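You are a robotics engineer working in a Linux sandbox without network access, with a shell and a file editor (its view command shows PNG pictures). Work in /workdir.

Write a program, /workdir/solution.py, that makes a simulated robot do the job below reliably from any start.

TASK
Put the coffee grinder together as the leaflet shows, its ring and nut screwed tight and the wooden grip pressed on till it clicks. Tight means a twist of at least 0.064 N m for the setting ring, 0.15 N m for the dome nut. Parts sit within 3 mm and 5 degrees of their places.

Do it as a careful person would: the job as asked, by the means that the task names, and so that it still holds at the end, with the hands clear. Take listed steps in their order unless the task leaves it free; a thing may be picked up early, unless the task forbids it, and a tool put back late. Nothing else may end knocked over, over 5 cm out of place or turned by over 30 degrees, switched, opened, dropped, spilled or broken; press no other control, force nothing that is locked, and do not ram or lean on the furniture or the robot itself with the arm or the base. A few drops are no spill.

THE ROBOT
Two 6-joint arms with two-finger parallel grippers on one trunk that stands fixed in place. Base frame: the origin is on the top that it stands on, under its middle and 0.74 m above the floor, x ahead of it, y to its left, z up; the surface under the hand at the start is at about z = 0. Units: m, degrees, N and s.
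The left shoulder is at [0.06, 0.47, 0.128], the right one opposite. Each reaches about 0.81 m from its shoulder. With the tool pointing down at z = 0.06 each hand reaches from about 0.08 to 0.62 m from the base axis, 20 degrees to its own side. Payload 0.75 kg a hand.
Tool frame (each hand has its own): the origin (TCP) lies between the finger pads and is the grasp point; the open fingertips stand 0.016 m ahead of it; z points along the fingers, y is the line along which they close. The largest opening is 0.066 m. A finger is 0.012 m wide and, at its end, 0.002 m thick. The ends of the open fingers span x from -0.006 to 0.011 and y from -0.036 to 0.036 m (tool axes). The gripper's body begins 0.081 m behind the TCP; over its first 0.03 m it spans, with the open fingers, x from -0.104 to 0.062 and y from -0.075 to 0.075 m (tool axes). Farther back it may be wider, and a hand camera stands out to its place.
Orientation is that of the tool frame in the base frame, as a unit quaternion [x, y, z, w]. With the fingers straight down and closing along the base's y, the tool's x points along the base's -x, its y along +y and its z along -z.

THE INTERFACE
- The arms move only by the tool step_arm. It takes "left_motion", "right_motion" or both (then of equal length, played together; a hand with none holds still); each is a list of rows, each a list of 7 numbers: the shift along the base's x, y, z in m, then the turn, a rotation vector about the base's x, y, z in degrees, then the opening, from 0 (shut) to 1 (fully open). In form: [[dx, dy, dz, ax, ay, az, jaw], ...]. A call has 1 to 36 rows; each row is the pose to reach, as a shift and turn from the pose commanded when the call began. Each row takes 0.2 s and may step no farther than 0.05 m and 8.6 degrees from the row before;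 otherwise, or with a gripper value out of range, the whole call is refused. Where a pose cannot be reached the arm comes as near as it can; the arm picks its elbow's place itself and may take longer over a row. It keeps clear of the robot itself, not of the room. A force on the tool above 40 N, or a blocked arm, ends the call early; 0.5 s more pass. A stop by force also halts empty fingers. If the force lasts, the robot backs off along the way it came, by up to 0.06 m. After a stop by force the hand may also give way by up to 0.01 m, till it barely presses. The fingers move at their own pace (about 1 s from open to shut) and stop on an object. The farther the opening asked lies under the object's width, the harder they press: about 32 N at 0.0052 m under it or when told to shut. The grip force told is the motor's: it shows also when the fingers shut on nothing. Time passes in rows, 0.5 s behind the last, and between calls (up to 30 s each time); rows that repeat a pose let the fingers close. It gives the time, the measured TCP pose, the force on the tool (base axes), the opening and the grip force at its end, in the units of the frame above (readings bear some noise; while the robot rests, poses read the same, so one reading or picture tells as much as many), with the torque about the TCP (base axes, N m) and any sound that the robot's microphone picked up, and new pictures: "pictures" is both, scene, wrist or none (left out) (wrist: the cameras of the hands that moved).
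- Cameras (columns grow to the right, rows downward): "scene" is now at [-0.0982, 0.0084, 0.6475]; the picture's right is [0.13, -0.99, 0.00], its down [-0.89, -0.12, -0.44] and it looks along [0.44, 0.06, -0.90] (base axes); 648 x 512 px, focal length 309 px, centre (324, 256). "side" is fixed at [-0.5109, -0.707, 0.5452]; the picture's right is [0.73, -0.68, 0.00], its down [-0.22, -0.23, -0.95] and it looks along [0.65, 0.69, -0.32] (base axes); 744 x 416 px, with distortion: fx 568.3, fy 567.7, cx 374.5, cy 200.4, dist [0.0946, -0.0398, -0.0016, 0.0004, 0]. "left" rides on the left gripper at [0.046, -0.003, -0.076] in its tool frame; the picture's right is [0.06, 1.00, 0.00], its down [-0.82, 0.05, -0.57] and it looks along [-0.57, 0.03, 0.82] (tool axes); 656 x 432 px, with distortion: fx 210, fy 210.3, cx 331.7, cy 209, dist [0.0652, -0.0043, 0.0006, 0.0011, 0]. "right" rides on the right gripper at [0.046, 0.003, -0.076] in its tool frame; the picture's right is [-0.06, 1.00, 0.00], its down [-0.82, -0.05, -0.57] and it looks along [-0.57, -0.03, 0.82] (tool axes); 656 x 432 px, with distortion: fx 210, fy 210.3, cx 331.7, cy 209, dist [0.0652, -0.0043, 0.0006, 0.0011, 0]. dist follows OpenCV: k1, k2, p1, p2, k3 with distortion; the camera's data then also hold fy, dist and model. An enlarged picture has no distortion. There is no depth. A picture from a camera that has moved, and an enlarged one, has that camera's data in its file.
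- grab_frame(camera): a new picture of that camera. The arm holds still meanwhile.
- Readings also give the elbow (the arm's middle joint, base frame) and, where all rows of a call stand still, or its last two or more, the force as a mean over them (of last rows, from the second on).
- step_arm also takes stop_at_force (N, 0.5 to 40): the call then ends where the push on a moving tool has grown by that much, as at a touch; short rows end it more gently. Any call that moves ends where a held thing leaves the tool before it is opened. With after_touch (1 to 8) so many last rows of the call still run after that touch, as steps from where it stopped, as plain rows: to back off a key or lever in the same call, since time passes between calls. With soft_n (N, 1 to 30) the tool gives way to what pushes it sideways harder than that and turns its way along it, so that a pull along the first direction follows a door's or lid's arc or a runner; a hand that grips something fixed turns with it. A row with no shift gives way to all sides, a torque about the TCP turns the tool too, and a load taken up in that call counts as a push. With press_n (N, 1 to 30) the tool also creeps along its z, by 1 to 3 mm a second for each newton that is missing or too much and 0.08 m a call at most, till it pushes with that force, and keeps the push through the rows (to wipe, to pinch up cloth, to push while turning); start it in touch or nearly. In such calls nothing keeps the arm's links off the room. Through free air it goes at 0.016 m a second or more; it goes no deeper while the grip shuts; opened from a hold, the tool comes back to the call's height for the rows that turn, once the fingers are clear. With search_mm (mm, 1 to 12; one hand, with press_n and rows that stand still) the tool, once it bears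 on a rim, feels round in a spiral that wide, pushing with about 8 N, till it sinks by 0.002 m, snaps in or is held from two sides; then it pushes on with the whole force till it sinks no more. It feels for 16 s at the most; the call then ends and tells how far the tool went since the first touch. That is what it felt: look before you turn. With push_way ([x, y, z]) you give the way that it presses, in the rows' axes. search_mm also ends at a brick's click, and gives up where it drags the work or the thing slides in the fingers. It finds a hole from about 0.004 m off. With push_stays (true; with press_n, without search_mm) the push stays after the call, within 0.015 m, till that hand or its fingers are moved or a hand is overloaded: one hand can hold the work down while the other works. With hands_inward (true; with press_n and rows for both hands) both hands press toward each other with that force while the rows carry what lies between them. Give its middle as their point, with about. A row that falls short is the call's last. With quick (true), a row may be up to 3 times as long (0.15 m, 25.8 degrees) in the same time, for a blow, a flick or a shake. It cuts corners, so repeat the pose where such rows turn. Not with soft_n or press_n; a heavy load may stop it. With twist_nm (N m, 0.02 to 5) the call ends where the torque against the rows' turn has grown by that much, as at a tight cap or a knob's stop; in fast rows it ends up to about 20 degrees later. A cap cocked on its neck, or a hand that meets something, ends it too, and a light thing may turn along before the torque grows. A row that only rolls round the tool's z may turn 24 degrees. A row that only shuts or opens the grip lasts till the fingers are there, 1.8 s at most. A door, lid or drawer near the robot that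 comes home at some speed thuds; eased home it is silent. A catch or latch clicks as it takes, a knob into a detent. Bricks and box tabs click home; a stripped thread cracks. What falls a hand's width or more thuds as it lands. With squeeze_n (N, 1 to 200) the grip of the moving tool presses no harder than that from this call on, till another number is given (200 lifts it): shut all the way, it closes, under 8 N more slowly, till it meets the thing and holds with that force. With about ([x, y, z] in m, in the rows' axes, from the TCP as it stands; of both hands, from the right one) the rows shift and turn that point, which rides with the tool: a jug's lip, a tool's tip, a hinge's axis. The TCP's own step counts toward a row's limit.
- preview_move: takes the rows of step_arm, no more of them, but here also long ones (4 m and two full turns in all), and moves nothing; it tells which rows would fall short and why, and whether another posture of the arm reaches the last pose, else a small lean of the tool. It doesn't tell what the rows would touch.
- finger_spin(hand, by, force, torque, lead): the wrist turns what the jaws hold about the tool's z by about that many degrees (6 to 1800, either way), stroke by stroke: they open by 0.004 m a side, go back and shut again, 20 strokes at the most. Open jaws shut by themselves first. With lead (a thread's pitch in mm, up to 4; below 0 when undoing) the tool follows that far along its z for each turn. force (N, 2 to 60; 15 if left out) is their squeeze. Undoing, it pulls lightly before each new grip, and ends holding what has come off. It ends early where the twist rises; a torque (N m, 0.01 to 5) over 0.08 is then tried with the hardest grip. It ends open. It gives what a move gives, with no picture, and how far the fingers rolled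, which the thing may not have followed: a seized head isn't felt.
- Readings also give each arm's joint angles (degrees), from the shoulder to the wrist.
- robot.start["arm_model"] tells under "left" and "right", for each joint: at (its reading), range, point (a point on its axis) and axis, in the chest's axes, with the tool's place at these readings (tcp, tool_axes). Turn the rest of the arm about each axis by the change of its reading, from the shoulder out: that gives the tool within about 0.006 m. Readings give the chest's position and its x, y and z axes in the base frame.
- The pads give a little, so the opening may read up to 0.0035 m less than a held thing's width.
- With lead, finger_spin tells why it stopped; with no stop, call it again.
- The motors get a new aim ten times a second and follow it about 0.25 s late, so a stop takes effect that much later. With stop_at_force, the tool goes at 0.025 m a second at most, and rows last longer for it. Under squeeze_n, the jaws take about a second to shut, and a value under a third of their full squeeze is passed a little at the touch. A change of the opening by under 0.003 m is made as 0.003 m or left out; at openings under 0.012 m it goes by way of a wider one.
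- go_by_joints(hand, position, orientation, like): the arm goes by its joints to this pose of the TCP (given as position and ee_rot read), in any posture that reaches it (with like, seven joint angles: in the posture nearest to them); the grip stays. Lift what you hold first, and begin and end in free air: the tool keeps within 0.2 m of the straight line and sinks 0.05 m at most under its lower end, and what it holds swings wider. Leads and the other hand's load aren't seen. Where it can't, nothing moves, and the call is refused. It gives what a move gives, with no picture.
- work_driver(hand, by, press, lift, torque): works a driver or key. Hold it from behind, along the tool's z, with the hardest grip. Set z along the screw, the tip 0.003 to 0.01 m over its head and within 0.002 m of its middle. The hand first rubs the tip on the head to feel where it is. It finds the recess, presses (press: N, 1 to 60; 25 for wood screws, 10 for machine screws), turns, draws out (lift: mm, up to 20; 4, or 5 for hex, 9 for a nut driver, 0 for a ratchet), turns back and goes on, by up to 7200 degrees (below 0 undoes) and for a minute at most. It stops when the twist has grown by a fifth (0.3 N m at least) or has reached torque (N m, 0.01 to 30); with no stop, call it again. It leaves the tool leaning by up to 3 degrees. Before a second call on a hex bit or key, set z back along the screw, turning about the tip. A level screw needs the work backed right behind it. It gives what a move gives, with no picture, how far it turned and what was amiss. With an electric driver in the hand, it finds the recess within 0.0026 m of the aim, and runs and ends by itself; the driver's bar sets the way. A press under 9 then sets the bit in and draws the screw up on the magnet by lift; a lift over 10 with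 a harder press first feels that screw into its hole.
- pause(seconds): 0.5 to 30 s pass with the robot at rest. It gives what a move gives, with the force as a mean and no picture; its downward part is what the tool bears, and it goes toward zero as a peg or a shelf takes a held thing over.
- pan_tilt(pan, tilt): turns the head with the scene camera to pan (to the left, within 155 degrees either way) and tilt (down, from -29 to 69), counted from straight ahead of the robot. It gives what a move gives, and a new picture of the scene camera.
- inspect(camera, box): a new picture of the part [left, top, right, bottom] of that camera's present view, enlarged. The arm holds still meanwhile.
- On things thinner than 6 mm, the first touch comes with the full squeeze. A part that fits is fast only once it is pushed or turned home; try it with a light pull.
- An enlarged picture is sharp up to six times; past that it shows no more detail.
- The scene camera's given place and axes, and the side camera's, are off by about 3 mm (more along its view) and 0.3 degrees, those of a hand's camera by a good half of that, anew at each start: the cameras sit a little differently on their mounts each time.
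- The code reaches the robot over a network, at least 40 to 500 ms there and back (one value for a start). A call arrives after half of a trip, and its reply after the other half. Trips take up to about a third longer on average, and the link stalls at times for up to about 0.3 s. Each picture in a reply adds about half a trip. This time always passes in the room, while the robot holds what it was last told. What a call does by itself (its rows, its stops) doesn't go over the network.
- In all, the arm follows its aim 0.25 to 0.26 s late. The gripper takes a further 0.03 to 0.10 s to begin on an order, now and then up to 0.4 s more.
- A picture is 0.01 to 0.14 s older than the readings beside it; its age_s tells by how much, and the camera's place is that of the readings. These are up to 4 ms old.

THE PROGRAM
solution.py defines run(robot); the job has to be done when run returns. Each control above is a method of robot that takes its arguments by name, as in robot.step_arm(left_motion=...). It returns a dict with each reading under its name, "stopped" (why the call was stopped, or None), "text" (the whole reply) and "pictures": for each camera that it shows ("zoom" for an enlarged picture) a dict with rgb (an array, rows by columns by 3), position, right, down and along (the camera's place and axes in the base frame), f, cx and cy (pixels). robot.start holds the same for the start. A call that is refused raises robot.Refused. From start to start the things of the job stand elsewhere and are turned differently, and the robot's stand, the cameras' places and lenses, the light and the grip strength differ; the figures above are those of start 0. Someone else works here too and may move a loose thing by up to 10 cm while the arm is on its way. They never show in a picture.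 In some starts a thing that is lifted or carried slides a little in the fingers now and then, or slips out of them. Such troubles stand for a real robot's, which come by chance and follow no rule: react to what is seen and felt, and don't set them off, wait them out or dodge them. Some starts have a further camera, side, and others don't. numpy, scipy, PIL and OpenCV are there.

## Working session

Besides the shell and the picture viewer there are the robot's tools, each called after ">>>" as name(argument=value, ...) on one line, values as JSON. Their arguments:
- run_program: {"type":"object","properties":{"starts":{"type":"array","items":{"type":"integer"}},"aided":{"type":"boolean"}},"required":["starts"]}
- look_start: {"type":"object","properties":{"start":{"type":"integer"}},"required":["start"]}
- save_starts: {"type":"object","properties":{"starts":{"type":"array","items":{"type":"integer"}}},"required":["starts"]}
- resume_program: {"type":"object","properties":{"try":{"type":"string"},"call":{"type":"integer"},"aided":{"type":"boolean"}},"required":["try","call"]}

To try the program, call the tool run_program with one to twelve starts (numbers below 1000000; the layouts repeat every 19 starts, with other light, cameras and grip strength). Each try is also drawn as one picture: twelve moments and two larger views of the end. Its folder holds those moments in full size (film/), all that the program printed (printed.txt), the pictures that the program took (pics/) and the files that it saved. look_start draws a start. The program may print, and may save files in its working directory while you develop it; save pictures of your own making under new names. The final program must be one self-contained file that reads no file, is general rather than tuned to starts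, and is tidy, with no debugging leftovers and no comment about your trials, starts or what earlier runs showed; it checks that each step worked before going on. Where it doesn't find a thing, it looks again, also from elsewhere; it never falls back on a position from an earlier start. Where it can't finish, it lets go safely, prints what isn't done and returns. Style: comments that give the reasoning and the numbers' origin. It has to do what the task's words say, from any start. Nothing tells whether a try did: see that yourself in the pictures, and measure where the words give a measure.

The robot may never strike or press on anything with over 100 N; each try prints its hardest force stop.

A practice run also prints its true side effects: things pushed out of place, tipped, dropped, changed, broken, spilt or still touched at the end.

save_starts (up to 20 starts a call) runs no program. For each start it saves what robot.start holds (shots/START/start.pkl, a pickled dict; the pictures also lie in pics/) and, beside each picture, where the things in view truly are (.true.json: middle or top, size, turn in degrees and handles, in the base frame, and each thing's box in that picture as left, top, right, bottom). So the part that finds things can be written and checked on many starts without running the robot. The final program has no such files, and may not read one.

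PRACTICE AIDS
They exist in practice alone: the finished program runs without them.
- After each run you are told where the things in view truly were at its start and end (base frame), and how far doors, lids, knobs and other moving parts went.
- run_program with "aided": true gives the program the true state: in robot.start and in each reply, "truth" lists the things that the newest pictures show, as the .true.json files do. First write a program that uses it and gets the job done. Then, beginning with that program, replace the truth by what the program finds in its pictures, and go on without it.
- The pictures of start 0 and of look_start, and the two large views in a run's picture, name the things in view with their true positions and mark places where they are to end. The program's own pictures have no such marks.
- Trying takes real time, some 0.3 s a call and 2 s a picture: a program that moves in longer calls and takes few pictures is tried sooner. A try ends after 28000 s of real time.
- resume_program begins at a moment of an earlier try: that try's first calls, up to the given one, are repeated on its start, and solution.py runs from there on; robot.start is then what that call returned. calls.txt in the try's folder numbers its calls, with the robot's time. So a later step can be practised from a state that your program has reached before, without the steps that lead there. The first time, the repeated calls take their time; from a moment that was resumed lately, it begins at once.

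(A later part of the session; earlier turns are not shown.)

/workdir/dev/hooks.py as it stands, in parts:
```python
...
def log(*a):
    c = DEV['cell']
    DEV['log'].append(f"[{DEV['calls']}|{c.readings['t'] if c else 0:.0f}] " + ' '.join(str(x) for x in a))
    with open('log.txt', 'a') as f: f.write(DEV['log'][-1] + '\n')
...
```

>>> run_program(starts=[68,69,70,71,72,74,75,76,77,78,79,80], aided=true)

```text
start 68: the program ran to its end; ended at 4570 s after 3072 calls; force stops 0; side effects: none; picture: runs/029_start68/film.png
truly, at the start (base frame, m): grinder body middle [0.292, 0.051, 0.049], turned 8.0 degrees; grounds drawer middle [0.119, 0.173, 0.02], turned -165.0 degrees; ring burr middle [0.258, 0.277, 0.012], turned -96.0 degrees; burr shaft middle [0.375, -0.218, 0.075], turned -93.0 degrees; spring middle [0.399, -0.098, 0.012], turned -177.0 degrees; copper hopper middle [0.376, 0.352, 0.03], turned -45.0 degrees; star washer middle [0.318, -0.16, 0.02], turned -93.0 degrees; spacer middle [0.27, -0.075, 0.007], turned 32.0 degrees; crank middle [0.165, 0.033, 0.013], turned 112.0 degrees; setting ring middle [0.325, 0.203, 0.007], turned 28.0 degrees; dome nut middle [0.264, -0.338, 0.01], turned -129.0 degrees; wooden grip middle [0.46, -0.057, 0.018], turned -180.0 degrees; parts board middle [0.296, -0.189, 0.015], turned -93.0 degrees; grinder leaflet middle [0.559, 0.29, 0.133], turned -90.0 degrees; amber pane middle [0.37, -0.457, 0.046], turned -90.0 degrees; leaf pane middle [0.285, -0.457, 0.046], turned -90.0 degrees
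truly, at the end (base frame, m): grinder body middle [0.292, 0.051, 0.049], turned 8.0 degrees; grounds drawer middle [0.119, 0.173, 0.02], turned -165.0 degrees; ring burr middle [0.258, 0.277, 0.012], turned -96.0 degrees; burr shaft middle [0.375, -0.218, 0.075], turned -93.0 degrees; spring middle [0.285, -0.263, 0.008], turned 179.0 degrees; copper hopper middle [0.376, 0.352, 0.03], turned -45.0 degrees; star washer middle [0.296, 0.036, 0.087], turned -43.0 degrees; spacer middle [0.27, -0.075, 0.007], turned 32.0 degrees; crank middle [0.156, -0.003, 0.011], turned 40.0 degrees; setting ring middle [0.325, 0.203, 0.007], turned 28.0 degrees; dome nut middle [0.141, -0.077, 0.01], turned 116.0 degrees; wooden grip middle [0.459, -0.065, 0.018], turned 173.0 degrees; tulip pane middle [0.2, -0.543, 0.046], turned -90.0 degrees; amber pane middle [0.285, -0.543, 0.046], turned -90.0 degrees; blue pane middle [0.37, -0.543, 0.046], turned -90.0 degrees; blue pane middle [0.2, -0.457, 0.046], turned -90.0 degrees
truly, parts that move: hall door handle turns from 0 (shut) to 40 (open) degrees: -0 at the start, -0 to -0 on the way, -0 at the end

start 69: the program ran to its end; ended at 522 s after 307 calls; force stops 0; side effects: none; picture: runs/029_start69/film.png
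truly, at the start (base frame, m): grinder body middle [0.201, 0.162, 0.049], turned -178.0 degrees; grounds drawer middle [0.259, 0.314, 0.02], turned -78.0 degrees; ring burr middle [0.122, 0.301, 0.012], turned 161.0 degrees; burr shaft middle [0.39, -0.246, 0.075], turned -112.0 degrees; spring middle [0.465, 0.072, 0.012], turned -82.0 degrees; copper hopper middle [0.275, 0.48, 0.03], turned 152.0 degrees; star washer middle [0.355, -0.172, 0.02], turned -112.0 degrees; spacer middle [0.347, 0.178, 0.007], turned 36.0 degrees; crank middle [0.228, -0.183, 0.029], turned 159.0 degrees; setting ring middle [0.528, 0.098, 0.007], turned -164.0 degrees; dome nut middle [0.3, 0.03, 0.01], turned 135.0 degrees; wooden grip middle [0.424, 0.299, 0.018], turned 5.0 degrees; parts board middle [0.325, -0.193, 0.015], turned -112.0 degrees; leaf pane middle [0.335, -0.407, 0.046], turned -90.0 degrees; blue pane middle [0.25, -0.407, 0.046], turned -90.0 degrees; amber pane middle [0.42, -0.407, 0.046], turned -90.0 degrees
truly, at the end (base frame, m): grinder body middle [0.201, 0.162, 0.049], turned -178.0 degrees; grounds drawer middle [0.259, 0.314, 0.02], turned -78.0 degrees; ring burr middle [0.122, 0.301, 0.012], turned 161.0 degrees; burr shaft middle [0.39, -0.246, 0.075], turned -112.0 degrees; spring middle [0.379, 0.046, 0.012], turned -49.0 degrees; copper hopper middle [0.339, 0.501, 0.03], turned 149.0 degrees; star washer middle [0.355, -0.172, 0.02], turned -112.0 degrees; spacer middle [0.296, 0.062, 0.007], turned 8.0 degrees; crank middle [0.228, -0.183, 0.029], turned 159.0 degrees; setting ring middle [0.528, 0.098, 0.007], turned -164.0 degrees; dome nut middle [0.288, 0.042, 0.01], turned 131.0 degrees; wooden grip middle [0.222, -0.001, 0.018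], turned 136.0 degrees; parts board middle [0.325, -0.193, 0.015], turned -112.0 degrees; tulip pane middle [0.25, -0.493, 0.046], turned -90.0 degrees; amber pane middle [0.335, -0.493, 0.046], turned -90.0 degrees; blue pane middle [0.42, -0.493, 0.046], turned -90.0 degrees
truly, parts that move: hall door handle turns from 0 (shut) to 40 (open) degrees: -0 at the start, -0 to -0 on the way, -0 at the end

start 70: the program ran to its end; ended at 2357 s after 1346 calls; force stops 0; side effects: none; picture: runs/029_start70/film.png
truly, at the start (base frame, m): grinder body middle [0.327, 0.197, 0.049], turned 119.0 degrees; grounds drawer middle [0.107, 0.32, 0.02], turned 96.0 degrees; ring burr middle [0.118, 0.615, 0.012], turned -133.0 degrees; burr shaft middle [0.324, -0.034, 0.075], turned -97.0 degrees; spring middle [0.478, 0.202, 0.012], turned 36.0 degrees; copper hopper middle [0.343, 0.559, 0.03], turned 107.0 degrees; star washer middle [0.271, 0.028, 0.02], turned -97.0 degrees; spacer middle [0.101, 0.246, 0.007], turned -158.0 degrees; crank middle [0.467, 0.004, 0.013], turned -167.0 degrees; setting ring middle [0.272, 0.381, 0.007], turned -62.0 degrees; dome nut middle [0.299, -0.12, 0.01], turned -27.0 degrees; wooden grip middle [0.291, -0.174, 0.018], turned 72.0 degrees; amber pane middle [0.285, -0.343, 0.046], turned -90.0 degrees; blue pane middle [0.37, -0.343, 0.046], turned -90.0 degrees; tulip pane middle [0.2, -0.343, 0.046], turned -90.0 degrees; grinder leaflet middle [0.553, 0.496, 0.133], turned -89.0 degrees
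truly, at the end (base frame, m): grinder body middle [0.327, 0.197, 0.049], turned 119.0 degrees; grounds drawer middle [0.107, 0.32, 0.02], turned 96.0 degrees; ring burr middle [0.178, 0.714, 0.012], turned -130.0 degrees; burr shaft middle [0.324, -0.033, 0.075], turned -97.0 degrees; spring middle [0.478, 0.202, 0.012], turned 36.0 degrees; copper hopper middle [0.346, 0.557, 0.03], turned 107.0 degrees; star washer middle [0.296, 0.061, 0.007], turned 6.0 degrees; spacer middle [0.101, 0.246, 0.007], turned -158.0 degrees; crank middle [0.467, 0.004, 0.013], turned -167.0 degrees; setting ring middle [0.272, 0.381, 0.007], turned -62.0 degrees; dome nut middle [0.299, -0.12, 0.01], turned -27.0 degrees; wooden grip middle [0.422, 0.078, 0.018], turned 169.0 degrees; grinder leaflet middle [0.553, 0.496, 0.133], turned -89.0 degrees; tulip pane middle [0.2, -0.343, 0.046], turned -90.0 degrees; amber pane middle [0.285, -0.343, 0.046], turned -90.0 degrees
truly, parts that move: hall door handle turns from 0 (shut) to 40 (open) degrees: -0 at the start, -0 to -0 on the way, -0 at the end

start 71: the program ran to its end; ended at 546 s after 330 calls; force stops 0; side effects: none; picture: runs/029_start71/film.png
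truly, at the start (base frame, m): grinder body middle [0.177, 0.096, 0.049], turned 118.0 degrees; grounds drawer middle [0.361, 0.22, 0.02], turned 172.0 degrees; ring burr middle [0.236, 0.24, 0.012], turned 137.0 degrees; burr shaft middle [0.349, -0.156, 0.075], turned -87.0 degrees; spring middle [0.292, -0.017, 0.012], turned 65.0 degrees; copper hopper middle [0.233, 0.549, 0.03], turned -11.0 degrees; star washer middle [0.286, -0.105, 0.02], turned -87.0 degrees; spacer middle [0.464, 0.022, 0.007], turned -60.0 degrees; crank middle [0.212, -0.25, 0.013], turned -91.0 degrees; setting ring middle [0.328, 0.109, 0.007], turned -67.0 degrees; dome nut middle [0.444, 0.145, 0.01], turned -35.0 degrees; wooden grip middle [0.449, 0.089, 0.018], turned -52.0 degrees; parts board middle [0.268, -0.136, 0.015], turned -87.0 degrees; leaf pane middle [0.335, -0.357, 0.046], turned -90.0 degrees; blue pane middle [0.25, -0.357, 0.046], turned -90.0 degrees; amber pane middle [0.42, -0.357, 0.046], turned -90.0 degrees
truly, at the end (base frame, m): grinder body middle [0.177, 0.096, 0.049], turned 118.0 degrees; grounds drawer middle [0.361, 0.22, 0.02], turned 172.0 degrees; ring burr middle [0.263, 0.186, 0.012], turned 148.0 degrees; burr shaft middle [0.349, -0.156, 0.075], turned -87.0 degrees; spring middle [0.292, -0.017, 0.012], turned 65.0 degrees; copper hopper middle [0.282, 0.555, 0.03], turned -11.0 degrees; star washer middle [0.286, -0.105, 0.02], turned -87.0 degrees; spacer middle [0.305, 0.039, 0.007], turned -83.0 degrees; crank middle [0.264, -0.093, 0.021], turned -105.0 degrees; setting ring middle [0.328, 0.109, 0.007], turned -67.0 degrees; dome nut middle [0.444, 0.145, 0.01], turned -35.0 degrees; wooden grip middle [0.367, 0.022, 0.018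], turned 148.0 degrees; tulip pane middle [0.25, -0.443, 0.046], turned -90.0 degrees; amber pane middle [0.335, -0.443, 0.046], turned -90.0 degrees; parts board middle [0.268, -0.136, 0.015], turned -87.0 degrees; grinder leaflet middle [0.552, 0.471, 0.133], turned -93.0 degrees

start 72: the program ran to its end; ended at 1160 s after 723 calls; force stops 0; side effects: none; picture: runs/029_start72/film.png
truly, at the start (base frame, m): grinder body middle [0.195, 0.21, 0.049], turned 178.0 degrees; grounds drawer middle [0.342, 0.472, 0.02], turned -93.0 degrees; ring burr middle [0.196, 0.342, 0.012], turned -95.0 degrees; burr shaft middle [0.294, -0.197, 0.075], turned -111.0 degrees; spring middle [0.157, 0.073, 0.012], turned 178.0 degrees; copper hopper middle [0.336, 0.251, 0.03], turned 118.0 degrees; star washer middle [0.257, -0.125, 0.02], turned -111.0 degrees; spacer middle [0.42, 0.081, 0.007], turned 174.0 degrees; crank middle [0.132, -0.065, 0.02], turned 144.0 degrees; setting ring middle [0.233, 0.096, 0.007], turned -78.0 degrees; dome nut middle [0.222, -0.007, 0.01], turned -102.0 degrees; wooden grip middle [0.339, 0.023, 0.018], turned 32.0 degrees; parts board middle [0.228, -0.146, 0.015], turned -111.0 degrees; grinder leaflet middle [0.536, 0.345, 0.133], turned -91.0 degrees; amber pane middle [0.37, -0.357, 0.046], turned -90.0 degrees; leaf pane middle [0.285, -0.357, 0.046], turned -90.0 degrees
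truly, at the end (base frame, m): grinder body middle [0.195, 0.21, 0.049], turned 178.0 degrees; grounds drawer middle [0.305, 0.542, 0.02], turned 15.0 degrees; ring burr middle [0.196, 0.342, 0.012], turned -95.0 degrees; burr shaft middle [0.294, -0.197, 0.075], turned -111.0 degrees; spring middle [0.164, 0.059, 0.008], turned -89.0 degrees; copper hopper middle [0.381, 0.507, 0.036], turned 101.0 degrees; star washer middle [0.257, -0.125, 0.02], turned -111.0 degrees; spacer middle [0.409, 0.074, 0.007], turned -170.0 degrees; crank middle [0.132, -0.065, 0.02], turned 144.0 degrees; setting ring middle [0.239, 0.09, 0.007], turned -79.0 degrees; dome nut middle [0.222, -0.007, 0.01], turned -102.0 degrees; wooden grip middle [0.339, 0.023, 0.018], turned 32.0 degrees; parts board middle [0.228, -0.146, 0.015], turned -111.0 degrees; grinder leaflet middle [0.538, 0.345, 0.133], turned -91.0 degrees; amber pane middle [0.37, -0.357, 0.046], turned -90.0 degrees; leaf pane middle [0.285, -0.357, 0.046], turned -90.0 degrees
  return _methods._mean(a, axis=axis, dtype=dtype,
  ret = um.true_divide(

start 74: the program ran to its end; ended at 4410 s after 3003 calls; force stops 0; side effects: none; picture: runs/029_start74/film.png
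truly, at the start (base frame, m): grinder body middle [0.396, 0.332, 0.049], turned -29.0 degrees; grounds drawer middle [0.203, 0.425, 0.02], turned -10.0 degrees; ring burr middle [0.2, 0.148, 0.012], turned -75.0 degrees; burr shaft middle [0.368, -0.195, 0.075], turned -112.0 degrees; spring middle [0.33, 0.024, 0.012], turned -45.0 degrees; copper hopper middle [0.349, 0.144, 0.03], turned -3.0 degrees; star washer middle [0.334, -0.121, 0.02], turned -112.0 degrees; spacer middle [0.356, -0.024, 0.007], turned -92.0 degrees; crank middle [0.283, -0.222, 0.013], turned 173.0 degrees; setting ring middle [0.201, 0.068, 0.007], turned 66.0 degrees; dome nut middle [0.385, 0.018, 0.01], turned 3.0 degrees; wooden grip middle [0.514, 0.137, 0.018], turned -50.0 degrees; parts board middle [0.304, -0.141, 0.015], turned -112.0 degrees; grinder leaflet middle [0.597, 0.393, 0.133], turned -89.0 degrees; blue pane middle [0.25, -0.407, 0.046], turned -90.0 degrees; leaf pane middle [0.335, -0.407, 0.046], turned -90.0 degrees
truly, at the end (base frame, m): grinder body middle [0.396, 0.332, 0.049], turned -29.0 degrees; grounds drawer middle [0.203, 0.425, 0.02], turned -10.0 degrees; ring burr middle [0.281, 0.051, 0.012], turned -5.0 degrees; burr shaft middle [0.368, -0.195, 0.075], turned -112.0 degrees; spring middle [0.327, -0.009, 0.012], turned 128.0 degrees; copper hopper middle [0.327, 0.156, 0.03], turned -31.0 degrees; star washer middle [0.295, 0.039, 0.026], turned -52.0 degrees; spacer middle [0.279, 0.05, 0.007], turned -147.0 degrees; crank middle [0.283, -0.222, 0.013], turned 173.0 degrees; setting ring middle [0.201, 0.068, 0.007], turned 66.0 degrees; dome nut middle [0.387, 0.016, 0.01], turned 2.0 degrees; wooden grip middle [0.514, 0.137, 0.018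], turned -50.0 degrees; tulip pane middle [0.25, -0.493, 0.046], turned -90.0 degrees; amber pane middle [0.335, -0.493, 0.046], turned -90.0 degrees; blue pane middle [0.42, -0.493, 0.046], turned -90.0 degrees; blue pane middle [0.25, -0.407, 0.046], turned -90.0 degrees
truly, parts that move: hall door handle turns from 0 (shut) to 40 (open) degrees: -0 at the start, -0 to -0 on the way, -0 at the end

start 75: the program ran to its end; ended at 1979 s after 1049 calls; force stops 0; side effects: none; picture: runs/029_start75/film.png
truly, at the start (base frame, m): grinder body middle [0.314, 0.076, 0.049], turned 34.0 degrees; grounds drawer middle [0.039, 0.228, 0.02], turned 49.0 degrees; ring burr middle [0.305, 0.225, 0.012], turned -68.0 degrees; burr shaft middle [0.338, -0.29, 0.075], turned -119.0 degrees; spring middle [0.401, -0.069, 0.012], turned 59.0 degrees; copper hopper middle [0.34, 0.394, 0.03], turned -168.0 degrees; star washer middle [0.312, -0.212, 0.02], turned -119.0 degrees; spacer middle [0.454, -0.052, 0.007], turned -15.0 degrees; crank middle [0.259, -0.159, 0.021], turned -138.0 degrees; setting ring middle [0.187, 0.231, 0.007], turned -118.0 degrees; dome nut middle [0.121, -0.085, 0.01], turned -70.0 degrees; wooden grip middle [0.158, 0.024, 0.018], turned -140.0 degrees; parts board middle [0.28, -0.229, 0.015], turned -119.0 degrees; leaf pane middle [0.285, -0.457, 0.046], turned -90.0 degrees; amber pane middle [0.37, -0.457, 0.046], turned -90.0 degrees; grinder leaflet middle [0.547, 0.26, 0.133], turned -90.0 degrees
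truly, at the end (base frame, m): grinder body middle [0.314, 0.076, 0.049], turned 34.0 degrees; grounds drawer middle [0.039, 0.228, 0.02], turned 49.0 degrees; ring burr middle [0.305, 0.225, 0.012], turned -68.0 degrees; burr shaft middle [0.338, -0.29, 0.075], turned -119.0 degrees; spring middle [0.272, -0.167, 0.016], turned -46.0 degrees; copper hopper middle [0.296, 0.405, 0.03], turned -168.0 degrees; star washer middle [0.312, -0.212, 0.02], turned -119.0 degrees; spacer middle [0.333, 0.029, 0.096], turned -6.0 degrees; crank middle [0.259, -0.159, 0.021], turned -138.0 degrees; setting ring middle [0.187, 0.231, 0.007], turned -118.0 degrees; dome nut middle [0.151, -0.07, 0.01], turned -62.0 degrees; wooden grip middle [0.192, 0.021, 0.018], turned -140.0 degrees; tulip pane middle [0.2, -0.543, 0.046], turned -90.0 degrees; amber pane middle [0.285, -0.543, 0.046], turned -90.0 degrees; blue pane middle [0.37, -0.543, 0.046], turned -90.0 degrees; blue pane middle [0.2, -0.457, 0.046], turned -90.0 degrees
truly, parts that move: hall door handle turns from 0 (shut) to 40 (open) degrees: -0 at the start, -0 to -0 on the way, -0 at the end
  return _methods._mean(a, axis=axis, dtype=dtype,
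  ret = um.true_divide(

start 76: the program ran to its end; ended at 4095 s after 1445 calls; force stops 0; side effects: wh gr hopper on the floor; wh gr hopper was dropped, not set down; wh gr crank was dropped, not set down; wh gr nut was dropped, not set down; wh gr setting was dropped, not set down; picture: runs/029_start76/film.png
truly, at the start (base frame, m): grinder body middle [0.351, 0.108, 0.049], turned -63.0 degrees; grounds drawer middle [0.215, 0.287, 0.02], turned 30.0 degrees; ring burr middle [0.082, 0.331, 0.012], turned -63.0 degrees; burr shaft middle [0.332, -0.161, 0.075], turned -104.0 degrees; spring middle [0.458, -0.105, 0.012], turned 55.0 degrees; copper hopper middle [0.408, 0.33, 0.03], turned -23.0 degrees; star washer middle [0.287, -0.093, 0.02], turned -104.0 degrees; spacer middle [0.526, 0.054, 0.007], turned -111.0 degrees; crank middle [0.15, -0.034, 0.013], turned -118.0 degrees; setting ring middle [0.411, 0.229, 0.007], turned 106.0 degrees; dome nut middle [0.22, 0.182, 0.01], turned 87.0 degrees; wooden grip middle [0.179, 0.1, 0.018], turned 140.0 degrees; parts board middle [0.26, -0.118, 0.015], turned -104.0 degrees; grinder leaflet middle [0.593, 0.327, 0.133], turned -88.0 degrees; leaf pane middle [0.335, -0.407, 0.046], turned -90.0 degrees; amber pane middle [0.42, -0.407, 0.046], turned -90.0 degrees
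truly, at the end (base frame, m): grinder body middle [0.351, 0.108, 0.049], turned -63.0 degrees; grounds drawer middle [0.26, 0.273, 0.02], turned -33.0 degrees; ring burr middle [0.082, 0.331, 0.012], turned -63.0 degrees; burr shaft middle [0.332, -0.161, 0.075], turned -104.0 degrees; spring middle [0.451, -0.083, 0.012], turned 63.0 degrees; copper hopper middle [0.32, 0.67, -0.71], turned 74.0 degrees; star washer middle [0.287, -0.093, 0.02], turned -104.0 degrees; spacer middle [0.526, 0.054, 0.007], turned -111.0 degrees; crank middle [0.273, 0.02, 0.013], turned -76.0 degrees; setting ring middle [0.356, 0.333, 0.015], turned -163.0 degrees; dome nut middle [0.2, 0.214, 0.01], turned 86.0 degrees; wooden grip middle [0.179, 0.1, 0.018], turned 140.0 degrees; parts board middle [0.26, -0.118, 0.015], turned -104.0 degrees; blue pane middle [0.25, -0.407, 0.046], turned -90.0 degrees; leaf pane middle [0.335, -0.407, 0.046], turned -90.0 degrees; amber pane middle [0.42, -0.407, 0.046], turned -90.0 degrees
truly, parts that move: hall door handle turns from 0 (shut) to 40 (open) degrees: -0 at the start, -0 to -0 on the way, -0 at the end

start 77: the program ran to its end; ended at 5772 s after 3363 calls; force stops 0; side effects: none; picture: runs/029_start77/film.png
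truly, at the start (base frame, m): grinder body middle [0.327, 0.189, 0.049], turned 117.0 degrees; grounds drawer middle [0.121, 0.075, 0.02], turned -103.0 degrees; ring burr middle [0.229, 0.522, 0.012], turned -5.0 degrees; burr shaft middle [0.422, -0.164, 0.075], turned -88.0 degrees; spring middle [0.492, -0.149, 0.012], turned 31.0 degrees; copper hopper middle [0.409, 0.399, 0.03], turned -21.0 degrees; star washer middle [0.36, -0.112, 0.02], turned -88.0 degrees; spacer middle [0.465, 0.231, 0.007], turned -154.0 degrees; crank middle [0.305, -0.219, 0.013], turned 11.0 degrees; setting ring middle [0.182, -0.012, 0.007], turned 6.0 degrees; dome nut middle [0.464, 0.005, 0.01], turned -117.0 degrees; wooden grip middle [0.432, 0.07, 0.018], turned 54.0 degrees; parts board middle [0.341, -0.142, 0.015], turned -88.0 degrees; grinder leaflet middle [0.605, 0.337, 0.133], turned -88.0 degrees; blue pane middle [0.25, -0.407, 0.046], turned -90.0 degrees; leaf pane middle [0.335, -0.407, 0.046], turned -90.0 degrees
truly, at the end (base frame, m): grinder body middle [0.327, 0.189, 0.049], turned 117.0 degrees; grounds drawer middle [0.205, 0.047, 0.025], turned 159.0 degrees; ring burr middle [0.212, 0.384, 0.012], turned -51.0 degrees; burr shaft middle [0.422, -0.164, 0.075], turned -88.0 degrees; spring middle [0.36, 0.039, 0.012], turned 168.0 degrees; copper hopper middle [0.409, 0.399, 0.03], turned -21.0 degrees; star washer middle [0.36, -0.112, 0.02], turned -88.0 degrees; spacer middle [0.465, 0.231, 0.007], turned -154.0 degrees; crank middle [0.249, -0.305, 0.008], turned 16.0 degrees; setting ring middle [0.181, -0.013, 0.007], turned 6.0 degrees; dome nut middle [0.319, -0.024, 0.01], turned 140.0 degrees; wooden grip middle [0.432, 0.07, 0.018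], turned 54.0 degrees; parts board middle [0.341, -0.142, 0.015], turned -88.0 degrees; grinder leaflet middle [0.605, 0.337, 0.133], turned -88.0 degrees; hall door handle middle [-0.062, 0.866, 0.086], turned to -0.0 degrees (shut 0.0, open 40.0); leaf pane middle [0.335, -0.407, 0.046], turned -90.0 degrees
truly, parts that move: hall door handle turns from 0 (shut) to 40 (open) degrees: -0 at the start, -0 to -0 on the way, -0 at the end

start 78: the program ran to its end; ended at 3142 s after 1989 calls; force stops 0; side effects: none; picture: runs/029_start78/film.png
truly, at the start (base frame, m): grinder body middle [0.285, 0.039, 0.049], turned -51.0 degrees; grounds drawer middle [0.173, 0.339, 0.02], turned 84.0 degrees; ring burr middle [0.135, 0.228, 0.012], turned -114.0 degrees; burr shaft middle [0.34, -0.168, 0.075], turned -92.0 degrees; spring middle [0.117, -0.134, 0.012], turned 17.0 degrees; copper hopper middle [0.317, 0.341, 0.03], turned -46.0 degrees; star washer middle [0.283, -0.111, 0.02], turned -92.0 degrees; spacer middle [0.402, 0.051, 0.007], turned -140.0 degrees; crank middle [0.464, -0.191, 0.013], turned 113.0 degrees; setting ring middle [0.055, -0.103, 0.007], turned -17.0 degrees; dome nut middle [0.352, -0.26, 0.01], turned 24.0 degrees; wooden grip middle [0.134, -0.015, 0.018], turned 153.0 degrees; amber pane middle [0.37, -0.457, 0.046], turned -90.0 degrees; blue pane middle [0.37, -0.543, 0.046], turned -90.0 degrees; window leaflet middle [0.559, -0.49, 0.133], turned -90.0 degrees; leaf pane middle [0.285, -0.457, 0.046], turned -90.0 degrees
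truly, at the end (base frame, m): grinder body middle [0.285, 0.039, 0.049], turned -51.0 degrees; grounds drawer middle [0.173, 0.339, 0.02], turned 84.0 degrees; ring burr middle [0.139, 0.0, 0.012], turned 0.0 degrees; burr shaft middle [0.34, -0.168, 0.075], turned -92.0 degrees; spring middle [0.254, -0.038, 0.008], turned 69.0 degrees; copper hopper middle [0.317, 0.341, 0.03], turned -46.0 degrees; star washer middle [0.188, -0.22, 0.002], turned -26.0 degrees; spacer middle [0.402, 0.051, 0.007], turned -140.0 degrees; crank middle [0.464, -0.191, 0.013], turned 113.0 degrees; setting ring middle [0.055, -0.103, 0.007], turned -17.0 degrees; dome nut middle [0.077, -0.176, 0.01], turned 71.0 degrees; wooden grip middle [0.138, 0.096, 0.018], turned -83.0 degrees; parts board middle [0.261, -0.14, 0.015], turned -92.0 degrees; tulip pane middle [0.2, -0.543, 0.046], turned -90.0 degrees; amber pane middle [0.285, -0.543, 0.046], turned -90.0 degrees; blue pane middle [0.37, -0.543, 0.046], turned -90.0 degrees
truly, parts that move: hall door handle turns from 0 (shut) to 40 (open) degrees: -0 at the start, -0 to -0 on the way, -0 at the end

start 79: the program ran to its end; ended at 6054 s after 3371 calls; force stops 0; side effects: none; picture: runs/029_start79/film.png
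truly, at the start (base frame, m): grinder body middle [0.216, 0.126, 0.049], turned -86.0 degrees; grounds drawer middle [0.154, 0.274, 0.02], turned -70.0 degrees; ring burr middle [0.019, 0.301, 0.012], turned -138.0 degrees; burr shaft middle [0.243, -0.251, 0.075], turned -96.0 degrees; spring middle [0.358, -0.155, 0.012], turned 144.0 degrees; copper hopper middle [0.353, 0.216, 0.03], turned 6.0 degrees; star washer middle [0.189, -0.19, 0.02], turned -96.0 degrees; spacer middle [0.08, 0.033, 0.007], turned -161.0 degrees; crank middle [0.461, -0.201, 0.013], turned 4.0 degrees; setting ring middle [0.341, 0.044, 0.007], turned 52.0 degrees; dome nut middle [0.129, 0.003, 0.01], turned -83.0 degrees; wooden grip middle [0.254, -0.027, 0.018], turned 82.0 degrees; parts board middle [0.166, -0.217, 0.015], turned -96.0 degrees; grinder leaflet middle [0.559, 0.29, 0.133], turned -90.0 degrees; leaf pane middle [0.285, -0.457, 0.046], turned -90.0 degrees; amber pane middle [0.37, -0.457, 0.046], turned -90.0 degrees
truly, at the end (base frame, m): grinder body middle [0.216, 0.126, 0.049], turned -86.0 degrees; grounds drawer middle [0.177, 0.232, 0.02], turned -69.0 degrees; ring burr middle [0.019, 0.301, 0.012], turned -138.0 degrees; burr shaft middle [0.243, -0.251, 0.075], turned -96.0 degrees; spring middle [0.305, 0.005, 0.008], turned -180.0 degrees; copper hopper middle [0.353, 0.216, 0.03], turned 6.0 degrees; star washer middle [0.205, -0.142, 0.002], turned -96.0 degrees; spacer middle [0.16, -0.066, 0.007], turned -111.0 degrees; crank middle [0.461, -0.201, 0.013], turned 4.0 degrees; setting ring middle [0.341, 0.044, 0.007], turned 52.0 degrees; dome nut middle [0.157, -0.089, 0.01], turned 114.0 degrees; wooden grip middle [0.254, -0.027, 0.018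], turned 82.0 degrees; tulip pane middle [0.2, -0.543, 0.046], turned -90.0 degrees; amber pane middle [0.285, -0.543, 0.046], turned -90.0 degrees; blue pane middle [0.37, -0.543, 0.046], turned -90.0 degrees; blue pane middle [0.2, -0.457, 0.046], turned -90.0 degrees
truly, parts that move: hall door handle turns from 0 (shut) to 40 (open) degrees: -0 at the start, -0 to -0 on the way, -0 at the end
  return _methods._mean(a, axis=axis, dtype=dtype,
  ret = um.true_divide(

start 80: the program ran to its end; ended at 4343 s after 2112 calls; force stops 0; side effects: none; picture: runs/029_start80/film.png
truly, at the start (base frame, m): grinder body middle [0.366, 0.14, 0.049], turned -82.0 degrees; grounds drawer middle [0.238, 0.354, 0.02], turned 108.0 degrees; ring burr middle [0.234, 0.466, 0.012], turned 167.0 degrees; burr shaft middle [0.366, -0.239, 0.075], turned -115.0 degrees; spring middle [0.414, 0.035, 0.012], turned 124.0 degrees; copper hopper middle [0.415, 0.359, 0.03], turned -146.0 degrees; star washer middle [0.335, -0.164, 0.02], turned -115.0 degrees; spacer middle [0.22, 0.071, 0.007], turned 37.0 degrees; crank middle [0.214, 0.006, 0.013], turned -169.0 degrees; setting ring middle [0.191, 0.172, 0.007], turned 123.0 degrees; dome nut middle [0.474, 0.056, 0.01], turned -1.0 degrees; wooden grip middle [0.476, -0.05, 0.018], turned 4.0 degrees; parts board middle [0.304, -0.182, 0.015], turned -115.0 degrees; leaf pane middle [0.335, -0.407, 0.046], turned -90.0 degrees; amber pane middle [0.42, -0.407, 0.046], turned -90.0 degrees; blue pane middle [0.25, -0.407, 0.046], turned -90.0 degrees
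truly, at the end (base frame, m): grinder body middle [0.366, 0.14, 0.049], turned -82.0 degrees; grounds drawer middle [0.238, 0.354, 0.02], turned 108.0 degrees; ring burr middle [0.234, 0.466, 0.012], turned 167.0 degrees; burr shaft middle [0.366, -0.239, 0.075], turned -115.0 degrees; spring middle [0.414, 0.035, 0.012], turned 124.0 degrees; copper hopper middle [0.075, 0.179, 0.03], turned 150.0 degrees; star washer middle [0.335, -0.164, 0.02], turned -115.0 degrees; spacer middle [0.264, 0.032, 0.007], turned 45.0 degrees; crank middle [0.214, 0.006, 0.013], turned -169.0 degrees; setting ring middle [0.263, 0.06, 0.007], turned 111.0 degrees; dome nut middle [0.285, 0.033, 0.01], turned -28.0 degrees; wooden grip middle [0.365, 0.024, 0.018], turned 21.0 degrees; tulip pane middle [0.25, -0.493, 0.046], turned -90.0 degrees; amber pane middle [0.335, -0.493, 0.046], turned -90.0 degrees; blue pane middle [0.42, -0.493, 0.046], turned -90.0 degrees; blue pane middle [0.25, -0.407, 0.046], turned -90.0 degrees
truly, parts that move: hall door handle turns from 0 (shut) to 40 (open) degrees: -0 at the start, -0 to -0 on the way, -0 at the end
  return _methods._mean(a, axis=axis, dtype=dtype,
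  ret = um.true_divide(
```

```bash
cd /workdir/runs; for d in 029_start*; do echo "== $d"; cat $d/sum.txt; tail -2 $d/printed.txt | cut -c1-200; done
```

```text
== 029_start68
star washer: FAIL the star washer cannot be found true 52@[296, 36, 87] found [] looks 159 turns 0 troubles 9 2706s
spring: FAIL neither hand can stand the spring up true 90@[285, -263, 8] found ['90', '90', '90', '90', '90', '90', '90'] looks 101 turns 7 troubles 9 1471s
wooden grip: ok true 0@[459, -65, 18] found ['0'] looks 1 turns 0 troubles 0 56s
dome nut: ok true 0@[141, -77, 10] found ['155'] looks 1 turns 2 troubles 0 133s
crank: FAIL neither hand can stand the crank up true 93@[156, -3, 11] found ['90'] looks 1 turns 9 troubles 9 121s
== 029_start69
spring: ok true 0@[379, 46, 12] found ['0'] looks 1 turns 0 troubles 1 90s
wooden grip: ok true 0@[222, -1, 18] found ['73'] looks 1 turns 1 troubles 0 134s
copper hopper: ok true 0@[339, 501, 30] found ['0'] looks 1 turns 0 troubles 0 76s
spacer: ok true 0@[296, 62, 7] found ['0'] looks 1 turns 0 troubles 0 62s
dome nut: ok true 0@[288, 42, 10] found ['0'] looks 1 turns 0 troubles 0 74s
== 029_start70
wooden grip: ok true 0@[422, 78, 18] found ['0', '73'] looks 12 turns 2 troubles 1 478s
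grounds drawer: FAIL the left hand met something over the grounds drawer true 0@[107, 320, 20] found ['0', '0', '0', '0', '0', '0', '0', '0', '0'] looks 17 turns 0 troubles 18 570s
star washer: ok true 160@[296, 61, 7] found ['0', '0'] looks 4 turns 0 troubles 1 111s
ring burr: FAIL neither hand can stand the ring burr up true 0@[178, 714, 12] found ['0', '0', '0', '0', '0', '0', '90', '90'] looks 29 turns 3 troubles 20 655s
copper hopper: ok true 0@[346, 557, 30] found ['0'] looks 1 turns 0 troubles 0 97s
== 029_start71
wooden grip: ok true 0@[367, 22, 18] found ['88', '73'] looks 5 turns 2 troubles 1 208s
crank: ok true 0@[264, -93, 21] found ['0'] looks 1 turns 0 troubles 0 80s
spacer: ok true 0@[305, 39, 7] found ['0'] looks 1 turns 0 troubles 0 71s
copper hopper: ok true 0@[282, 555, 30] found ['0'] looks 1 turns 0 troubles 0 82s
ring burr: ok true 0@[263, 186, 12] found ['0'] looks 1 turns 0 troubles 0 58s
== 029_start72
spring: FAIL neither hand can stand the spring up true 90@[164, 59, 8] found ['90', '90', '90'] looks 14 turns 9 troubles 9 583s
setting ring: ok true 0@[239, 90, 7] found ['0'] looks 1 turns 0 troubles 0 88s
grounds drawer: ok true 0@[313, 471, 20] found ['0'] looks 1 turns 0 troubles 0 60s
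copper hopper: FAIL neither hand can stand the copper hopper up true 153@[381, 507, 36] found ['0', '67'] looks 6 turns 9 troubles 9 280s
spacer: ok true 0@[409, 74, 7] found ['0'] looks 1 turns 0 troubles 0 72s
numpy/_core/_methods.py:136: RuntimeWarning: invalid value encountered in divide
  ret = um.true_divide(
== 029_start74
spacer: ok true 0@[293, 77, 7] found ['0', '0'] looks 2 turns 0 troubles 1 121s
copper hopper: ok true 0@[327, 156, 30] found ['0', '67', '90', '67', '90'] looks 5 turns 4 troubles 2 387s
ring burr: ok true 0@[281, 51, 12] found ['0'] looks 1 turns 0 troubles 0 71s
spring: ok true 0@[327, -9, 12] found ['90', '0'] looks 34 turns 1 troubles 2 707s
star washer: FAIL the star washer cannot be found true 0@[295, 39, 26] found [] looks 177 turns 0 troubles 10 3049s
== 029_start75
copper hopper: ok true 0@[296, 405, 30] found ['0'] looks 1 turns 0 troubles 0 86s
wooden grip: ok true 0@[192, 21, 18] found ['0'] looks 1 turns 0 troubles 0 66s
spacer: FAIL neither hand can stand the spacer up true 0@[333, 29, 96] found ['90', '90'] looks 55 turns 7 troubles 9 1253s
dome nut: ok true 0@[151, -70, 10] found ['125', '0'] looks 2 turns 1 troubles 1 148s
spring: FAIL neither hand can stand the spring up true 90@[272, -167, 16] found ['90'] looks 1 turns 9 troubles 9 313s
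numpy/_core/_methods.py:136: RuntimeWarning: invalid value encountered in divide
  ret = um.true_divide(
== 029_start76
setting ring: FAIL neither hand can stand the setting ring up true 90@[357, 332, 15] found ['90'] looks 9 turns 9 troubles 9 404s
dome nut: ok true 0@[201, 216, 10] found ['0'] looks 1 turns 0 troubles 0 90s
copper hopper: FAIL the copper hopper cannot be found true 0@[320, 670, -710] found ['0', '67', '67', '67', '67'] looks 122 turns 4 troubles 11 3361s
spring: ok true 0@[451, -83, 12] found ['0'] looks 1 turns 0 troubles 0 59s
crank: ok true 0@[273, 20, 13] found ['0'] looks 1 turns 0 troubles 0 64s
== 029_start77
ring burr: ok true 0@[212, 384, 12] found ['0'] looks 1 turns 0 troubles 0 68s
grounds drawer: FAIL the grounds drawer cannot be found true 9@[205, 47, 25] found [] looks 180 turns 0 troubles 10 3633s
crank: FAIL neither hand can stand the crank up true 115@[249, -305, 8] found ['116'] looks 1 turns 9 troubles 9 104s
dome nut: ok true 0@[319, -24, 10] found ['175', '175', '125'] looks 60 turns 5 troubles 8 1636s
spring: ok true 180@[360, 39, 12] found ['90', '90'] looks 5 turns 2 troubles 1 253s
== 029_start78
spring: FAIL the spring cannot be found true 90@[254, -38, 8] found ['0', '90', '90'] looks 137 turns 2 troubles 9 2159s
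star washer: ok true 180@[188, -220, 2] found ['0'] looks 2 turns 0 troubles 0 54s
dome nut: ok true 0@[77, -176, 10] found ['155', '90'] looks 2 turns 2 troubles 1 165s
ring burr: ok true 180@[117, 117, 12] found ['180'] looks 1 turns 4 troubles 0 216s
wooden grip: ok true 0@[138, 96, 18] found ['73', '180', '90'] looks 3 turns 6 troubles 3 420s
== 029_start79
dome nut: FAIL the dome nut is not where it was true 0@[158, -87, 10] found ['125', '125', '125', '125', '125', '125', '125', '125'] looks 8 turns 8 troubles 9 703s
spacer: ok true 0@[160, -66, 7] found ['90', '0'] looks 2 turns 1 troubles 1 146s
spring: FAIL neither hand can stand the spring up true 90@[305, 5, 8] found ['90', '90'] looks 115 turns 3 troubles 9 2375s
grounds drawer: ok true 0@[177, 232, 20] found ['0'] looks 1 turns 0 troubles 0 93s
star washer: FAIL the star washer cannot be found true 0@[205, -142, 2] found [] looks 100 turns 0 troubles 9 2641s
numpy/_core/_methods.py:136: RuntimeWarning: invalid value encountered in divide
  ret = um.true_divide(
== 029_start80
wooden grip: ok true 0@[365, 24, 18] found ['0'] looks 1 turns 0 troubles 0 60s
copper hopper: ok true 0@[75, 179, 30] found ['161', '67'] looks 2 turns 2 troubles 1 231s
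spacer: ok true 0@[282, 34, 7] found ['0'] looks 1 turns 0 troubles 0 52s
setting ring: ok true 0@[266, 58, 7] found ['0'] looks 1 turns 0 troubles 0 51s
dome nut: FAIL neither hand can stand the dome nut up true 0@[285, 33, 10] found ['125'] looks 150 turns 2 troubles 10 3859s
numpy/_core/_methods.py:136: RuntimeWarning: invalid value encountered in divide
  ret = um.true_divide(
```

```bash
cd /workdir/dev; cat lg.sh; cat > lq.sh <<'EOF'
#!/bin/bash
# lq.sh RUN 'from' [lines]  : brief log without moves
awk -v p="$2" 'index($0,p){f=1} f' /workdir/runs/$1/log.txt | grep -v "  move \|checkpoint\|-- back_off\|-- put_down\|-- survey\|-- look_closely\|-- accept\|fit scene .* 0\.[6-9].* chi [0-9] sd [0-2]" | cut -c1-${W:-150} | head -${3:-40}
EOF
chmod +x lq.sh; ./lq.sh 029_start68 '===== drop spring' 45; echo; ./lq.sh 029_start72 '===== drop spring' 45
```

```text
#!/bin/bash
# lg.sh run_start from [to]  : log without the moves
sed -n "/$2/,/${3:-NEVERMATCH}/p" /workdir/runs/$1/log.txt | grep -v ' move [lr] ' | sed 's/ f0[0-9_a-z]*\.jpg//; s/  */ /g' | cut -c1-${W:-170}
[1880|2786] ===== drop spring
[1880|2786] -- close_on right hand spring
[1880|2786]    grasp lean 15 facing 44
[1883|2796]   fit right spring 0.66 chi 0 sd 1.6 d [ 0.1 -0.5 -0.3] [-0. -0.  0.] f1883_1_r_spring.jpg
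[1885|2798]   fit right spring 0.62 chi 0 sd 0.3 d [-0.  -0.2  0.1] [-0.  -0.3  0.3] f1885_2_r_spring.jpg
[1888|2803] spring: believed [398.1 -97.5  -0.1] yaw -1.3 lean 0.3 | true(1888) [399. -98.   0.] yaw -178.0 tilt 0 top 0.024
[1890|2805]   fit right spring 0.71 chi 3 sd 1.3 d [ 0.3 -0.3  2.6] [ 1.  -0.3  1. ] f1890_3_r_spring.jpg
[1890|2805] DROP spring at row 7 [ 244. -276.  324.]
[1891|2812]   >> step_arm None heard: thud
[1908|2823]   fit scene spring 0.76 chi 0 sd 3.0 d [ 0.3 -0.   0.4] [-0.2  1.7  1. ] f1908_6_s_spring.jpg
[1908|2823]   fit scene spring 0.76 chi 0 sd 3.0 d [-0.  -0.   0.4] [-0.2  1.7  0.9] f1908_7_s_spring.jpg
[1911|2823]   fit scene spring 0.77 chi 0 sd 3.0 d [ 0.4 -0.   0.4] [-0.1  1.7  1. ] f1911_2_s_spring.jpg
[1911|2823]   fit scene spring 0.78 chi 0 sd 3.0 d [ 0.  -0.   0.4] [-0.2  1.7  1.1] f1911_3_s_spring.jpg
[1917|2823]    place [ 284. -263.    8.] {spring}
[1920|2840]    place [480. 103.   8.] {spring}
[1922|2845]    place [ 478. -307.    8.] {spring}
[1924|2850]    place [280.  48.  10.] {spring}
[1941|2870]    place [573. 154.   8.] {spring}
[1943|2879]    place [601. 158.   8.] {spring}
[1945|2881]    place [471. 138.   7.] {spring}
[1956|2901]   fit right spring 0.63 chi 0 sd 3.2 d [-0.8 -0.2  0.4] [-0.3 -0.8  1.2] f1956_2_r_spring.jpg
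[1956|2901]   fit right spring 0.63 chi 0 sd 3.2 d [-0.2 -0.3  0.4] [-0.3 -0.8  1.1] f1956_3_r_spring.jpg
[1959|2901]   fit right spring 0.99 chi 2 sd 3.1 d [-0.5 -0.1  0.9] [ 1.7 -5.   0.5] f1959_4_r_spring.jpg
[1959|2901]   fit right spring 0.94 chi 2 sd 3.1 d [ 0.1 -0.1 -1.1] [ 1.7 -5.   0.5] f1959_5_r_spring.jpg
[1959|2901]   fit right spring 0.99 chi 2 sd 3.1 d [-0.6 -0.1  0.9] [ 1.7 -5.   0.6] f1959_6_r_spring.jpg
[1959|2901]   fit right spring 0.96 chi 2 sd 3.1 d [ 0.  -0.1 -1.2] [ 1.7 -5.   0.6] f1959_7_r_spring.jpg
[1959|2901]   fit right spring 0.96 chi 2 sd 3.1 d [-0.6 -0.1  0.9] [ 1.7 -5.   0.6] f1959_8_r_spring.jpg
[1959|2901]   fit right spring 0.99 chi 2 sd 3.1 d [-0.  -0.1 -1.2] [ 1.7 -5.   0.6] f1959_9_r_spring.jpg
[1962|2901]    place [ 367. -420.    8.] {spring}
[1965|2913]    place [ 185. -570.    3.] {spring}
[1976|2934]   fit left spring 0.83 chi 18 sd 3.1 d [-13.4  -5.8  -4.9] [ 0.1 -0.5  0.2] f1976_0_l_spring.jpg
[1982|2934]    place [ 533. -267.   12.] {spring}
[1987|2963]    place [486. 279.   8.] {spring}
[1992|2987]   fit left spring 0.69 chi 1 sd 3.1 d [-0.3  1.5  2.5] [-0.1  2.3 -0.7] f1992_1_l_spring.jpg
[1992|2987]   fit left spring 0.66 chi 1 sd 3.1 d [-0.3  1.1  1.8] [-0.1  2.  -0.8] f1992_2_l_spring.jpg
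[1992|2987]   fit left spring 0.66 chi 1 sd 3.1 d [-0.3  1.1  1.8] [-0.1  2.  -0.8] f1992_3_l_spring.jpg
[1992|2987]   fit left spring 0.69 chi 1 sd 3.1 d [-0.3  1.5  2.5] [-0.1  2.3 -0.7] f1992_4_l_spring.jpg
[1992|2987]   fit left spring 0.69 chi 0 sd 3.1 d [-0.3 -0.1 -0.1] [-0.1  2.3 -0.8] f1992_5_l_spring.jpg
[1992|2987]   fit left spring 0.72 chi 0 sd 3.1 d [-0.2 -0.4 -0.9] [-0.   1.8 -1. ] f1992_6_l_spring.jpg
[1992|2987]    accept spring 0.72 15 tilt 90
[1993|2987]   fit left spring 0.68 chi 0 sd 3.1 d [ 0.  -0.5 -0.9] [-0.1  1.9 -1. ] f1993_7_l_spring.jpg
[1993|2987] spring: believed [505.2 282.8   7.8] yaw -111.9 lean 89.9 | true(1993) [ 285. -263.   -1.] yaw 179.0 tilt 90 top 0.018
[1993|2987] grinder body: believed [291.6  51.7  -0.6] yaw -172.0 lean 0.0 | true(1993) [292.  51.   0.] yaw 8.0 tilt 0 top 0.098
[1993|2987] spring: believed [505.2 282.8   7.8] yaw -111.9 lean 89.9 | true(1993) [ 285. -263.   -1.] yaw 179.0 tilt 90 top 0.018
[1993|2987] -- turn_up spring

[59|75] ===== drop spring
[59|75] -- close_on left hand spring
[59|75]    grasp lean -15 facing -30
[64|92]   fit left spring 0.70 chi 1 sd 1.7 d [ 0.1  0.4 -0.9] [-0.1 -0.3  0.4] f0064_7_l_spring.jpg
[66|94]   fit left spring 0.71 chi 0 sd 0.3 d [-0.1  0.1 -0.3] [-0.  -0.3  0.8] f0066_8_l_spring.jpg
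[69|99] spring: believed [152.5  72.8   0.1] yaw -1.2 lean 0.1 | true(69) [157.  73.   0.] yaw 178.0 tilt 0 top 0.024
[71|101]   fit left spring 0.73 chi 0 sd 1.3 d [ 0.2  0.4 -0.7] [-0.3  0.5 -0.5] f0071_9_l_spring.jpg
[71|101] DROP spring at row 7 [240.  46. 143.]
[90|116]   fit scene spring 0.66 chi 12 sd 4.2 d [-9.1 -5.6  6.8] [ 1.8 -5.5 -6.2] f0090_2_s_spring.jpg
[90|116]   fit scene spring 0.64 chi 12 sd 4.2 d [-11.6  -3.2   4.6] [ 0.9 -5.9 -7.1] f0090_3_s_spring.jpg
[90|116]   fit scene spring 0.67 chi 1 sd 3.1 d [-0.3  0.2  0.2] [-1.4 -0.2 -3.6] f0090_4_s_spring.jpg
[90|116]   fit scene spring 0.67 chi 1 sd 3.1 d [ 0.2 -0.8 -0.2] [-1.4  0.3 -2.1] f0090_5_s_spring.jpg
[93|116]   fit scene spring 0.66 chi 12 sd 4.2 d [-9.1 -5.3  7.1] [ 1.4 -5.6 -6.6] f0093_6_s_spring.jpg
[93|116]   fit scene spring 0.69 chi 11 sd 4.2 d [-11.7  -3.4   4.2] [ 0.9 -5.7 -6.6] f0093_7_s_spring.jpg
[93|116]   fit scene spring 0.68 chi 10 sd 4.2 d [-10.5  -4.1   4.3] [ 1.1 -5.7 -6.8] f0093_8_s_spring.jpg
[98|116]   fit scene spring 0.66 chi 10 sd 2.9 d [ 8.2  3.4 -1.9] [-1.  -0.5 -4.6] f0098_1_s_spring.jpg
[98|116]   fit scene spring 0.66 chi 10 sd 2.9 d [ 9.1  1.3 -1.9] [-1.3 -0.5 -6.1] f0098_2_s_spring.jpg
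[99|116]    place [159. -52.  14.] {spring}
[102|138]   fit right spring 0.68 chi 3 sd 4.6 d [ 2.6 -0.7  7.3] [0.3 6.6 1.9] f0102_3_r_spring.jpg
[102|138]   fit right spring 0.67 chi 7 sd 4.6 d [ 0.6 -2.  11.6] [ 0.6  3.7 -2.2] f0102_4_r_spring.jpg
[102|138]    accept spring 0.68 25 tilt 90
[103|138]   fit right spring 0.73 chi 7 sd 4.6 d [ 2.2 -1.8 12.7] [ 0.2  3.7 -1.8] f0103_5_r_spring.jpg
[103|138] spring: believed [167.2 -37.1  10.1] yaw 54.8 lean 90.3 | true(103) [170. -45.  -3.] yaw 155.0 tilt 90 top 0.019
[103|138] grinder body: believed [191.7 210.5  -0.3] yaw -1.8 lean 0.1 | true(103) [195. 210.   0.] yaw 178.0 tilt 0 top 0.098
[103|138] crank: believed [161.  -90.7  14.8] yaw 143.7 lean 8.3 | true(103) [165.9 -89.6   0. ] yaw 144.0 tilt 8 top 0.039
[103|138] spring: believed [167.2 -37.1  10.1] yaw 54.8 lean 90.3 | true(103) [170. -45.  -3.] yaw 155.0 tilt 90 top 0.019
[103|138] -- turn_up spring
[103|138] -- close_on left hand spring
[103|138]    grasp lean 30 facing -116
[108|162]   fit left spring 0.71 chi 7 sd 2.6 d [ 1.4 -4.  -2.6] [ 0.9  0.7 -0.1] f0108_6_l_spring.jpg
[110|164]   fit left spring 0.73 chi 1 sd 0.3 d [-0.1  0.1  0. ] [0.3 0.1 0.2] f0110_7_l_spring.jpg
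[113|169] spring: believed [169.5 -34.9   8.5] yaw 38.1 lean 91.2 | true(113) [170. -45.  -2.] yaw 155.0 tilt 89 top 0.019
[115|171]   fit left spring 0.73 chi 0 sd 1.3 d [-0.  -0.1 -0. ] [-1.   0.3 -1.7] f0115_8_l_spring.jpg
[115|171] -- set_down left hand
[115|171] TROUBLE the left hand does not reach there
[132|182] grinder body: believed [191.5 210.4  -0.3] yaw -1.8 lean 0.1 | true(132) [195. 210.   0.] yaw 178.0 tilt 0 top 0.098
[132|182] crank: believed [161.1 -90.9  14.8] yaw 143.7 lean 8.4 | true(132) [165.9 -89.6   0. ] yaw 144.0 tilt 8 top 0.039
[132|182] -- set_down left hand
[135|196]   fit left spring 0.81 chi 0 sd 1.0 d [0.1 0.1 0.2] [ 0.7 -0.4  0.6] f0135_1_l_spring.jpg
[136|198] -- lower left hand
[139|202]    lowered to 0.2
[143|207]   fit left spring 0.65 chi 1 sd 3.9 d [ 3.6 -0.2  1. ] [0.6 2.7 6.3] f0143_2_l_spring.jpg
[143|207] -- turn_up spring
[143|207] -- close_on left hand spring
[143|207]    grasp lean 6 facing -210
```

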